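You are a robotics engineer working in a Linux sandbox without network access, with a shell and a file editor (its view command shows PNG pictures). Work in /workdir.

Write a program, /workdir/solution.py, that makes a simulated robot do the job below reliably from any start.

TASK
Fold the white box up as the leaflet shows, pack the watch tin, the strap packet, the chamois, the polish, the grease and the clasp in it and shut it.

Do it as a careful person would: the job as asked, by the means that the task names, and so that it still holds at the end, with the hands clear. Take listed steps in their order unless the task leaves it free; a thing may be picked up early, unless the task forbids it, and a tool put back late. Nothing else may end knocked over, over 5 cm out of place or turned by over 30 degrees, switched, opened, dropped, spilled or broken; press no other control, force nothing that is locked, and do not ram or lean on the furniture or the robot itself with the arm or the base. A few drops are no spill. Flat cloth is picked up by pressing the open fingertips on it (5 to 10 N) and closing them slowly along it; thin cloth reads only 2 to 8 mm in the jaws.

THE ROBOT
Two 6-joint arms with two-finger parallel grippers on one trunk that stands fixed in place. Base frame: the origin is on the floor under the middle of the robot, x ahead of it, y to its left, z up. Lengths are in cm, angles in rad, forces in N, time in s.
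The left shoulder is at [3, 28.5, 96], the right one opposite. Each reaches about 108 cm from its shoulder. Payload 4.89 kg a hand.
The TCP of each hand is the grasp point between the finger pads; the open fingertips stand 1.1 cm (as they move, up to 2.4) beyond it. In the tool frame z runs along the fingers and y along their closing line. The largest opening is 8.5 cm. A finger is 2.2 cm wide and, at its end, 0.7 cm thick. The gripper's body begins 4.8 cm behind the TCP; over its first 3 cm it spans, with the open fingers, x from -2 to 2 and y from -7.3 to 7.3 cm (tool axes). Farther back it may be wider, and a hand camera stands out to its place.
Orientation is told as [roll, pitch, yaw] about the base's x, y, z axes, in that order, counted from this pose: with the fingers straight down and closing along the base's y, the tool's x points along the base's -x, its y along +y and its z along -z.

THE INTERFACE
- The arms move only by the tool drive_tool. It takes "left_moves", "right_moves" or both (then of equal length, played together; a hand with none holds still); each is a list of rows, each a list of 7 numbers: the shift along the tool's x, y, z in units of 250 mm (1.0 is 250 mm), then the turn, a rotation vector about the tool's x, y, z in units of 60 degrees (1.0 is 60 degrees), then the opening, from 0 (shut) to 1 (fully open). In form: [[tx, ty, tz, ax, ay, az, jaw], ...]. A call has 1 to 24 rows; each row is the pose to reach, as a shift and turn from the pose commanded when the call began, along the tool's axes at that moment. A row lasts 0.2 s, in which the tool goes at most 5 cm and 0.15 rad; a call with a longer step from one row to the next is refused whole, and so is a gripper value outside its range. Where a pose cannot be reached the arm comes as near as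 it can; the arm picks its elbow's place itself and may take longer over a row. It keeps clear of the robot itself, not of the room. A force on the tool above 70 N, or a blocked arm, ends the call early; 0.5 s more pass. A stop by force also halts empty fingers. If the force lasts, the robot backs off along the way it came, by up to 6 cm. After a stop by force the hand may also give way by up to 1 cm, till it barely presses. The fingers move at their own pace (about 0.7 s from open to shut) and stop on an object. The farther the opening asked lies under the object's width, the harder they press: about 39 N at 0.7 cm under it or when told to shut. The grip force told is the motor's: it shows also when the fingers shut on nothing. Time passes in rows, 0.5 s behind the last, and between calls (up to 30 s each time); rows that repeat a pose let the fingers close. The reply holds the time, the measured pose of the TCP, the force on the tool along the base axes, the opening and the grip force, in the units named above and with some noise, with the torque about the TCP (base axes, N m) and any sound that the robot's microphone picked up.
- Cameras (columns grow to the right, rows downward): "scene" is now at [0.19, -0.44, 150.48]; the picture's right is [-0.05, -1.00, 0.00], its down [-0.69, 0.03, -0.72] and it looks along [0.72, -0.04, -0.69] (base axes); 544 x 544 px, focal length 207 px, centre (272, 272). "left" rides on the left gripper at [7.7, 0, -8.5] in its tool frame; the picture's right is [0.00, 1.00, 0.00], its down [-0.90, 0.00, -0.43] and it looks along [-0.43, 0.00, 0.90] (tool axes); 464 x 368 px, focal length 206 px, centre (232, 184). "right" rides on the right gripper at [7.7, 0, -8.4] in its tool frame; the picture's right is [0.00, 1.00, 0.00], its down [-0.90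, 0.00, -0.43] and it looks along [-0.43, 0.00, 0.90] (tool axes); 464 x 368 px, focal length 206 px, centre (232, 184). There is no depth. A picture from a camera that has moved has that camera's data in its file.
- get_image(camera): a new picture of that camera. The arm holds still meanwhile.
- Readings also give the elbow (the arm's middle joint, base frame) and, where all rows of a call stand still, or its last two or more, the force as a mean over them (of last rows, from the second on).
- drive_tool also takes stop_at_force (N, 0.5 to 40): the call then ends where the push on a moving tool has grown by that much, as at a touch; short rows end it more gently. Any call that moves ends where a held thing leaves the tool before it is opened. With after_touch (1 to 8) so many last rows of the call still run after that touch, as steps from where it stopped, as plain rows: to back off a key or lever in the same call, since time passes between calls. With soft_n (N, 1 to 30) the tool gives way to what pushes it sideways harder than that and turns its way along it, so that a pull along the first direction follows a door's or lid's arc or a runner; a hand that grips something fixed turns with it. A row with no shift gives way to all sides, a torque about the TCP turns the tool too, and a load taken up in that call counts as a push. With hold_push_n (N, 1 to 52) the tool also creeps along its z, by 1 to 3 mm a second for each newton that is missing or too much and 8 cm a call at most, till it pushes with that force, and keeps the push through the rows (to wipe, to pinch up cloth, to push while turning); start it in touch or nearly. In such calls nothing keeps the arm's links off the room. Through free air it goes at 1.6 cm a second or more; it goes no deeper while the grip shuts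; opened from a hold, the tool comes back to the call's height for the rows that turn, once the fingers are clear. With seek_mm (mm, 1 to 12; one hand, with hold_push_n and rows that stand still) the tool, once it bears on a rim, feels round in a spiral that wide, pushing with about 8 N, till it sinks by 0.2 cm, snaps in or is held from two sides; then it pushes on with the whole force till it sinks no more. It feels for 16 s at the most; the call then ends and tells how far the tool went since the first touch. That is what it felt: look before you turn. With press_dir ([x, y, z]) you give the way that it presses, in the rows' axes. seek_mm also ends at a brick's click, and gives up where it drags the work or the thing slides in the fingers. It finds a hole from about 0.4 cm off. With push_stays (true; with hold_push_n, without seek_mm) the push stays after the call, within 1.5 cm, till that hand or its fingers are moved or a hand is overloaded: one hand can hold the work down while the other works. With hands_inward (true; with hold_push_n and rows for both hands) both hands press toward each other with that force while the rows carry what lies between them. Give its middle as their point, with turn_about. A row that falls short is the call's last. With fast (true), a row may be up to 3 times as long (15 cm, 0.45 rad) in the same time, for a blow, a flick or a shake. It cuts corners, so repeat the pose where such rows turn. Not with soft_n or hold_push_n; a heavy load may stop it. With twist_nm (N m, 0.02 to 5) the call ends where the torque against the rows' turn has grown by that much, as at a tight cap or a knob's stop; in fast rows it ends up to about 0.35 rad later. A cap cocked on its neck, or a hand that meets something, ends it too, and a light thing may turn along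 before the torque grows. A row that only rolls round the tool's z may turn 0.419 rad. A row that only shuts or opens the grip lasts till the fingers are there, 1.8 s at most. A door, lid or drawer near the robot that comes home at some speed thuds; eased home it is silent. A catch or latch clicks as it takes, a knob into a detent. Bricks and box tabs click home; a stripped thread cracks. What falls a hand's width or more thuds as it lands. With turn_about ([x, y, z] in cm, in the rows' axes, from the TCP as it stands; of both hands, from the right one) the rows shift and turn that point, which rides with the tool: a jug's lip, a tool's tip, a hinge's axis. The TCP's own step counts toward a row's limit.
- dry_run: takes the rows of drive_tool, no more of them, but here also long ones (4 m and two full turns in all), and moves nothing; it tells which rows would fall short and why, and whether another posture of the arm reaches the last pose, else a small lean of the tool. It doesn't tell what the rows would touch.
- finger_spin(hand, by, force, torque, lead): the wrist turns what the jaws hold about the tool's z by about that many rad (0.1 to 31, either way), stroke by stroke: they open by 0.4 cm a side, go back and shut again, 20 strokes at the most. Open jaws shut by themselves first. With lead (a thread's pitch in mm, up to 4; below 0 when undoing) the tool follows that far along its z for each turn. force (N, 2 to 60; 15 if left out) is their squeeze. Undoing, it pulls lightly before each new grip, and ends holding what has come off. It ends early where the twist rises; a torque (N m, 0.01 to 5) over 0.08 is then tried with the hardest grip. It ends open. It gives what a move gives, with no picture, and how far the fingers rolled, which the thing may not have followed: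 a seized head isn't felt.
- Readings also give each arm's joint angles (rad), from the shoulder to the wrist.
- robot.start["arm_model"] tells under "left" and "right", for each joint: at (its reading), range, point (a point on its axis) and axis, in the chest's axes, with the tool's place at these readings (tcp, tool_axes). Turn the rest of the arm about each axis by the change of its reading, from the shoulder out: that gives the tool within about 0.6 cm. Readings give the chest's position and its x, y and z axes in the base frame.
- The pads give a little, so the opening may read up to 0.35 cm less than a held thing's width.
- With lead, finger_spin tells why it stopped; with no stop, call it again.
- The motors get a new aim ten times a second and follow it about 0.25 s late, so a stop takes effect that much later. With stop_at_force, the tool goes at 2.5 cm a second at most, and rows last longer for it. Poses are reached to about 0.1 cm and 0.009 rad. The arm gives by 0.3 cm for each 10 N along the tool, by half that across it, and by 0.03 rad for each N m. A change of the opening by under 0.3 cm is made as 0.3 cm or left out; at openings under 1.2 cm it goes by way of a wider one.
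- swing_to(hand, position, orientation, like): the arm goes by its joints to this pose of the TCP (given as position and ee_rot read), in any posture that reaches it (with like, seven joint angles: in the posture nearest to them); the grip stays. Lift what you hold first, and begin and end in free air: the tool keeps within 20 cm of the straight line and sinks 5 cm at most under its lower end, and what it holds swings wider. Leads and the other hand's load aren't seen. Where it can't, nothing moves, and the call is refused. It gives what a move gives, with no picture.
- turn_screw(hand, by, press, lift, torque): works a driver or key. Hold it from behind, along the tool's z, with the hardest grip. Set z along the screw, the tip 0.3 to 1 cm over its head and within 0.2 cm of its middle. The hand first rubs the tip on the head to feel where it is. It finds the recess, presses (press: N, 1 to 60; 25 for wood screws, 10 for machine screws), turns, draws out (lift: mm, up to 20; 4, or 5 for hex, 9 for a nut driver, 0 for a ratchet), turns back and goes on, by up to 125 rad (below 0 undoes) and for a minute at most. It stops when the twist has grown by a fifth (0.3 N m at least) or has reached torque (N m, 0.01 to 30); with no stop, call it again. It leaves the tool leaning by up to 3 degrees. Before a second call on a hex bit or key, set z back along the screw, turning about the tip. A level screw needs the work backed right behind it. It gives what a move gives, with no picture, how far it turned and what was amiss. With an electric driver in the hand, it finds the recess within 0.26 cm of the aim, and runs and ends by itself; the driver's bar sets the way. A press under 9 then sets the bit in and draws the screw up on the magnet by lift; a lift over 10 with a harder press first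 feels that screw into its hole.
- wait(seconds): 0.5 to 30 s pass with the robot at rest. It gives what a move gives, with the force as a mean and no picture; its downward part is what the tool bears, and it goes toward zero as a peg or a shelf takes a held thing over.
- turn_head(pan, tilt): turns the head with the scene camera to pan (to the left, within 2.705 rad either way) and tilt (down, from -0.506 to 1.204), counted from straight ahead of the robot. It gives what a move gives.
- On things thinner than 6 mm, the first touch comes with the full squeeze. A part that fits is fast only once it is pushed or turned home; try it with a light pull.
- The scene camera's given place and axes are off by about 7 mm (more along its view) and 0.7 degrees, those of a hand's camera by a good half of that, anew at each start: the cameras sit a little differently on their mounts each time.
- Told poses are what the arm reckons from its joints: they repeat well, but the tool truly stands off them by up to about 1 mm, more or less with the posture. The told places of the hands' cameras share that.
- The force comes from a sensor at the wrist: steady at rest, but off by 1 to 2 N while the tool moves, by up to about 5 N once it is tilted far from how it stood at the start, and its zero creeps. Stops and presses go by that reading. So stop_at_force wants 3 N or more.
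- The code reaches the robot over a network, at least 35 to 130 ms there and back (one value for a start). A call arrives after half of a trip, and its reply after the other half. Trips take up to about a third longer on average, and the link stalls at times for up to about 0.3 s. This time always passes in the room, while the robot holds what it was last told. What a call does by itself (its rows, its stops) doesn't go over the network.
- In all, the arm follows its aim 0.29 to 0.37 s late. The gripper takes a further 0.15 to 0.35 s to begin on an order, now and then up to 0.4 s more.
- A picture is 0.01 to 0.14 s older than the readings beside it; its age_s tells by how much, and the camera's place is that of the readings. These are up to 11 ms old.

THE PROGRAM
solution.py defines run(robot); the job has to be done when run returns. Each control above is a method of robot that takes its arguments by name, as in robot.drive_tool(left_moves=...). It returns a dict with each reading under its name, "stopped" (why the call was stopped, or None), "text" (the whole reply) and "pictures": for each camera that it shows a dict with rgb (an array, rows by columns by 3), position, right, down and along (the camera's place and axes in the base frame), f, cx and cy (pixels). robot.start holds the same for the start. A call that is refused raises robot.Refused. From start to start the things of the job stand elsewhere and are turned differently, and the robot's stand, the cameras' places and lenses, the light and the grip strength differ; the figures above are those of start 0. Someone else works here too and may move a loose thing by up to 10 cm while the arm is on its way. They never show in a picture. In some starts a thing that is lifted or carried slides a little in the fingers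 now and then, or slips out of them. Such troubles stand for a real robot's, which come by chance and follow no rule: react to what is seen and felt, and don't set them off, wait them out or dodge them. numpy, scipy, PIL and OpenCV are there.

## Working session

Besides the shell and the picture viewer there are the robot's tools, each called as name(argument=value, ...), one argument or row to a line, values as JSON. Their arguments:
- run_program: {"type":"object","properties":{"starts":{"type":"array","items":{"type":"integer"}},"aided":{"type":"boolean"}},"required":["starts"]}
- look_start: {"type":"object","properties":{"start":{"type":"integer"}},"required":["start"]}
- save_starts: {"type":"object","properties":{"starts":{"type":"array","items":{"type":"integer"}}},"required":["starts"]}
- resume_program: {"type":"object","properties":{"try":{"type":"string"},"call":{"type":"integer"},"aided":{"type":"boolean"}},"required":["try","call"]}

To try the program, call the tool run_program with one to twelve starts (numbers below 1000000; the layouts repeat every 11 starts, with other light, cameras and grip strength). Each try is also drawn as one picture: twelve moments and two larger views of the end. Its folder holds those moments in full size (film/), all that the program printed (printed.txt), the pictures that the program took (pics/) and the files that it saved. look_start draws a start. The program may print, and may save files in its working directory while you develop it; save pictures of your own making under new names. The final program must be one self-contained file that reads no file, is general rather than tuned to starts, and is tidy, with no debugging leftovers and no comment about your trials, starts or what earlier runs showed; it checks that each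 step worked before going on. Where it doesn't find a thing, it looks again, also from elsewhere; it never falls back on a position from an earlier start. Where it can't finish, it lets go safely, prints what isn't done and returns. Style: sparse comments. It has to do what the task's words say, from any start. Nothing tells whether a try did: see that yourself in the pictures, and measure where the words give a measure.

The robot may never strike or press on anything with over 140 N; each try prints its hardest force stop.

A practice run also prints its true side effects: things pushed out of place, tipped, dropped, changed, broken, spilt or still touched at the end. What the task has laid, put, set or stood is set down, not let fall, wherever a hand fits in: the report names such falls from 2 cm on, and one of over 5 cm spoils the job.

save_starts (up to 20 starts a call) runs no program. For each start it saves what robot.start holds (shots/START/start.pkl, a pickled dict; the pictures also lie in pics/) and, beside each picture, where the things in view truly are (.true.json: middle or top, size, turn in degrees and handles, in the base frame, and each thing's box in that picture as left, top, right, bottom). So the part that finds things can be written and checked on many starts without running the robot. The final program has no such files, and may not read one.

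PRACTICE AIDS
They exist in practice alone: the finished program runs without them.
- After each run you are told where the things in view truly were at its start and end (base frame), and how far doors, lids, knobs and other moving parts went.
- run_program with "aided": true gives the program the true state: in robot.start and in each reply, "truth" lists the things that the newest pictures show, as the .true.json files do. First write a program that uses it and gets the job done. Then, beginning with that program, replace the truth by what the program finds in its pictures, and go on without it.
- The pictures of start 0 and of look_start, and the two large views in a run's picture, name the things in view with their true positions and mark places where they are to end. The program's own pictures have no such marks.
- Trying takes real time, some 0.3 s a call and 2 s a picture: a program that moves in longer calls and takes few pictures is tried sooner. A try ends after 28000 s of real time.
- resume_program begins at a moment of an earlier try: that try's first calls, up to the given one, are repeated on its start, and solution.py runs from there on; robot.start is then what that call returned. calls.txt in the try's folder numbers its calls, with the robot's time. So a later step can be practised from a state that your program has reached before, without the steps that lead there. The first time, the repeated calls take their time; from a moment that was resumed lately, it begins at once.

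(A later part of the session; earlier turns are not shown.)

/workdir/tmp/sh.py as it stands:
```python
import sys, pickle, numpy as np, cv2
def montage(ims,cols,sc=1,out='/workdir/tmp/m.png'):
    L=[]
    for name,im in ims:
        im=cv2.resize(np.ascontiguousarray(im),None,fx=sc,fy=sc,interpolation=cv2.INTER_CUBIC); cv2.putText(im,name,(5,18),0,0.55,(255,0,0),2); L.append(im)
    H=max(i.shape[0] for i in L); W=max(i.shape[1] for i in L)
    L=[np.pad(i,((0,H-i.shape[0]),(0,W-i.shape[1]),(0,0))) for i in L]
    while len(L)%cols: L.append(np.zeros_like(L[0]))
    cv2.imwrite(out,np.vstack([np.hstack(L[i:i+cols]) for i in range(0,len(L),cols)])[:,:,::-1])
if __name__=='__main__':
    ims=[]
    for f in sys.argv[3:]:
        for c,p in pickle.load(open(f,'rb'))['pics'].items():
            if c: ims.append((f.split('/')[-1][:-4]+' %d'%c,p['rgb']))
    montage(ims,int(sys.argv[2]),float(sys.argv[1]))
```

View /workdir/tmp/m.png

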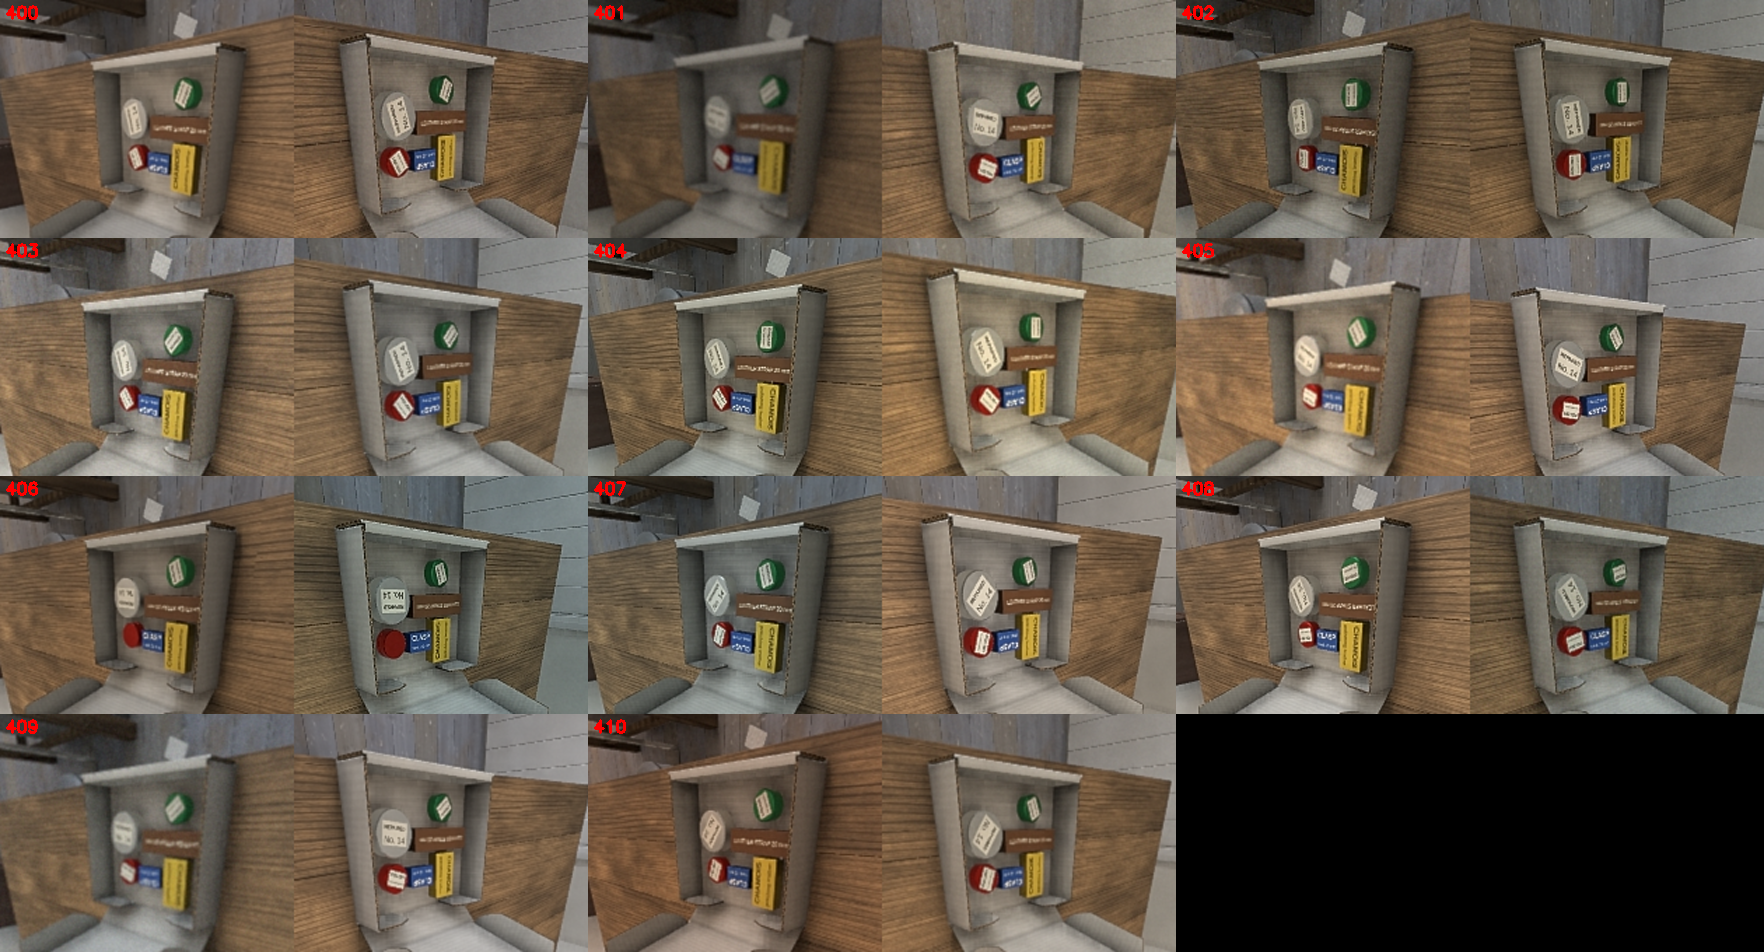

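View /workdir/tmp/m2.png

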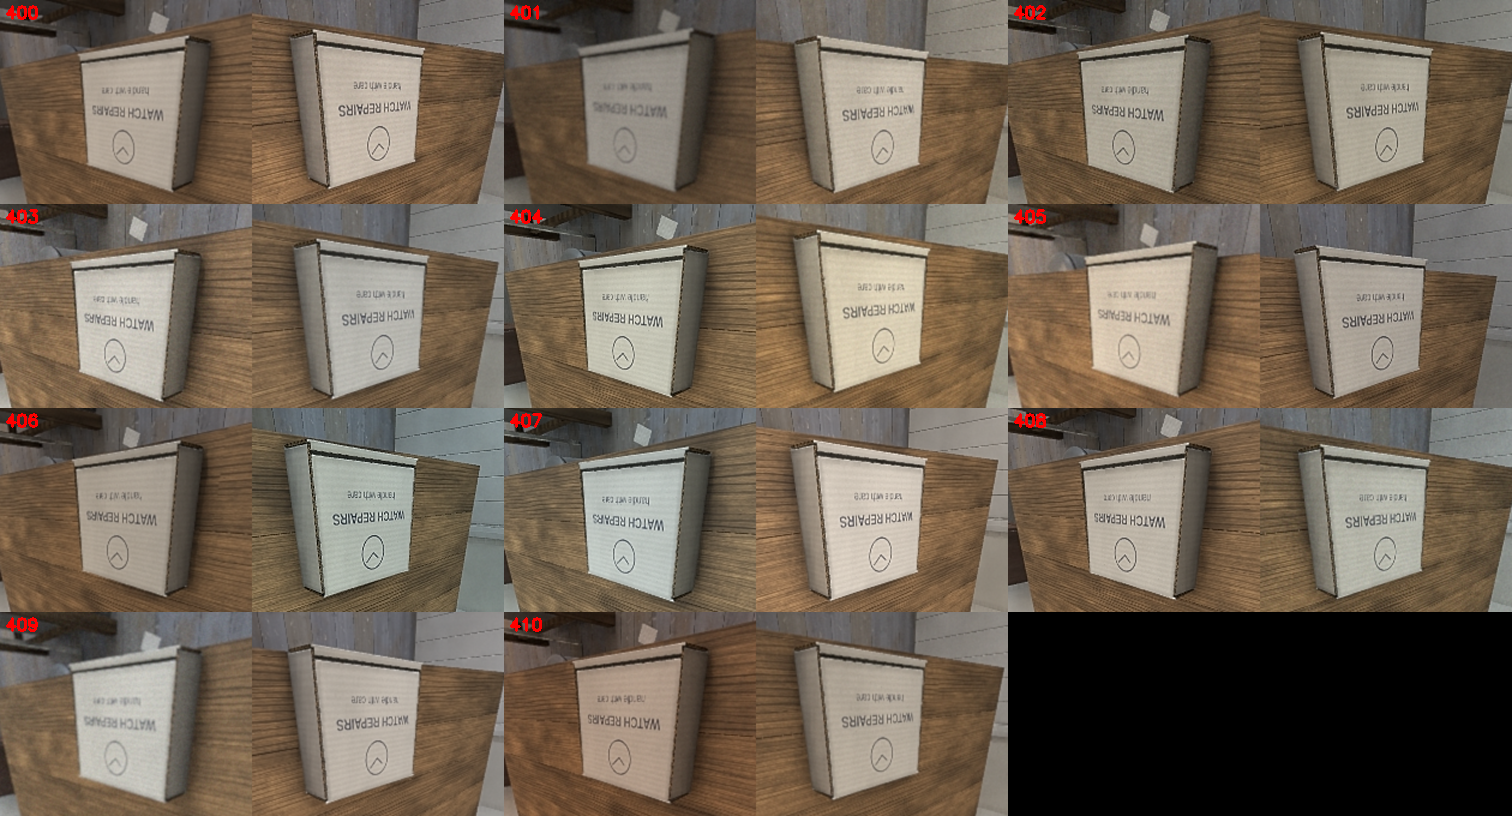

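```bash
cd /workdir; python3 - <<'E'
import sys,glob; sys.path.insert(0,'tmp')
from sh import montage
from PIL import Image; import numpy as np
F=sorted(glob.glob('runs/070_start406/pics/*.png'))
print([f.split('/')[-1][:-4] for f in F[-52:]])
montage([(f.split('/')[-1][:-4],np.array(Image.open(f).convert('RGB'))[0:260,60:404]) for f in F[-44:-19]],5)
E
```

```text
['396_right', '403_left', '408_right', '410_left', '411_right', '413_left', '414_right', '416_right', '424_left', '429_right', '431_left', '432_right', '434_left', '435_right', '437_left', '445_right', '450_left', '452_left', '453_right', '455_left', '456_right', '458_right', '466_right', '474_left', '475_right', '477_right', '485_right', '492_left', '493_right', '495_right', '503_left', '508_right', '510_left', '511_right', '513_left', '514_right', '516_left', '523_right', '529_left', '531_left', '532_right', '534_left', '535_right', '537_left', '544_right', '549_left', '551_left', '552_right', '554_left', '555_right', '569_left', '570_right']
```

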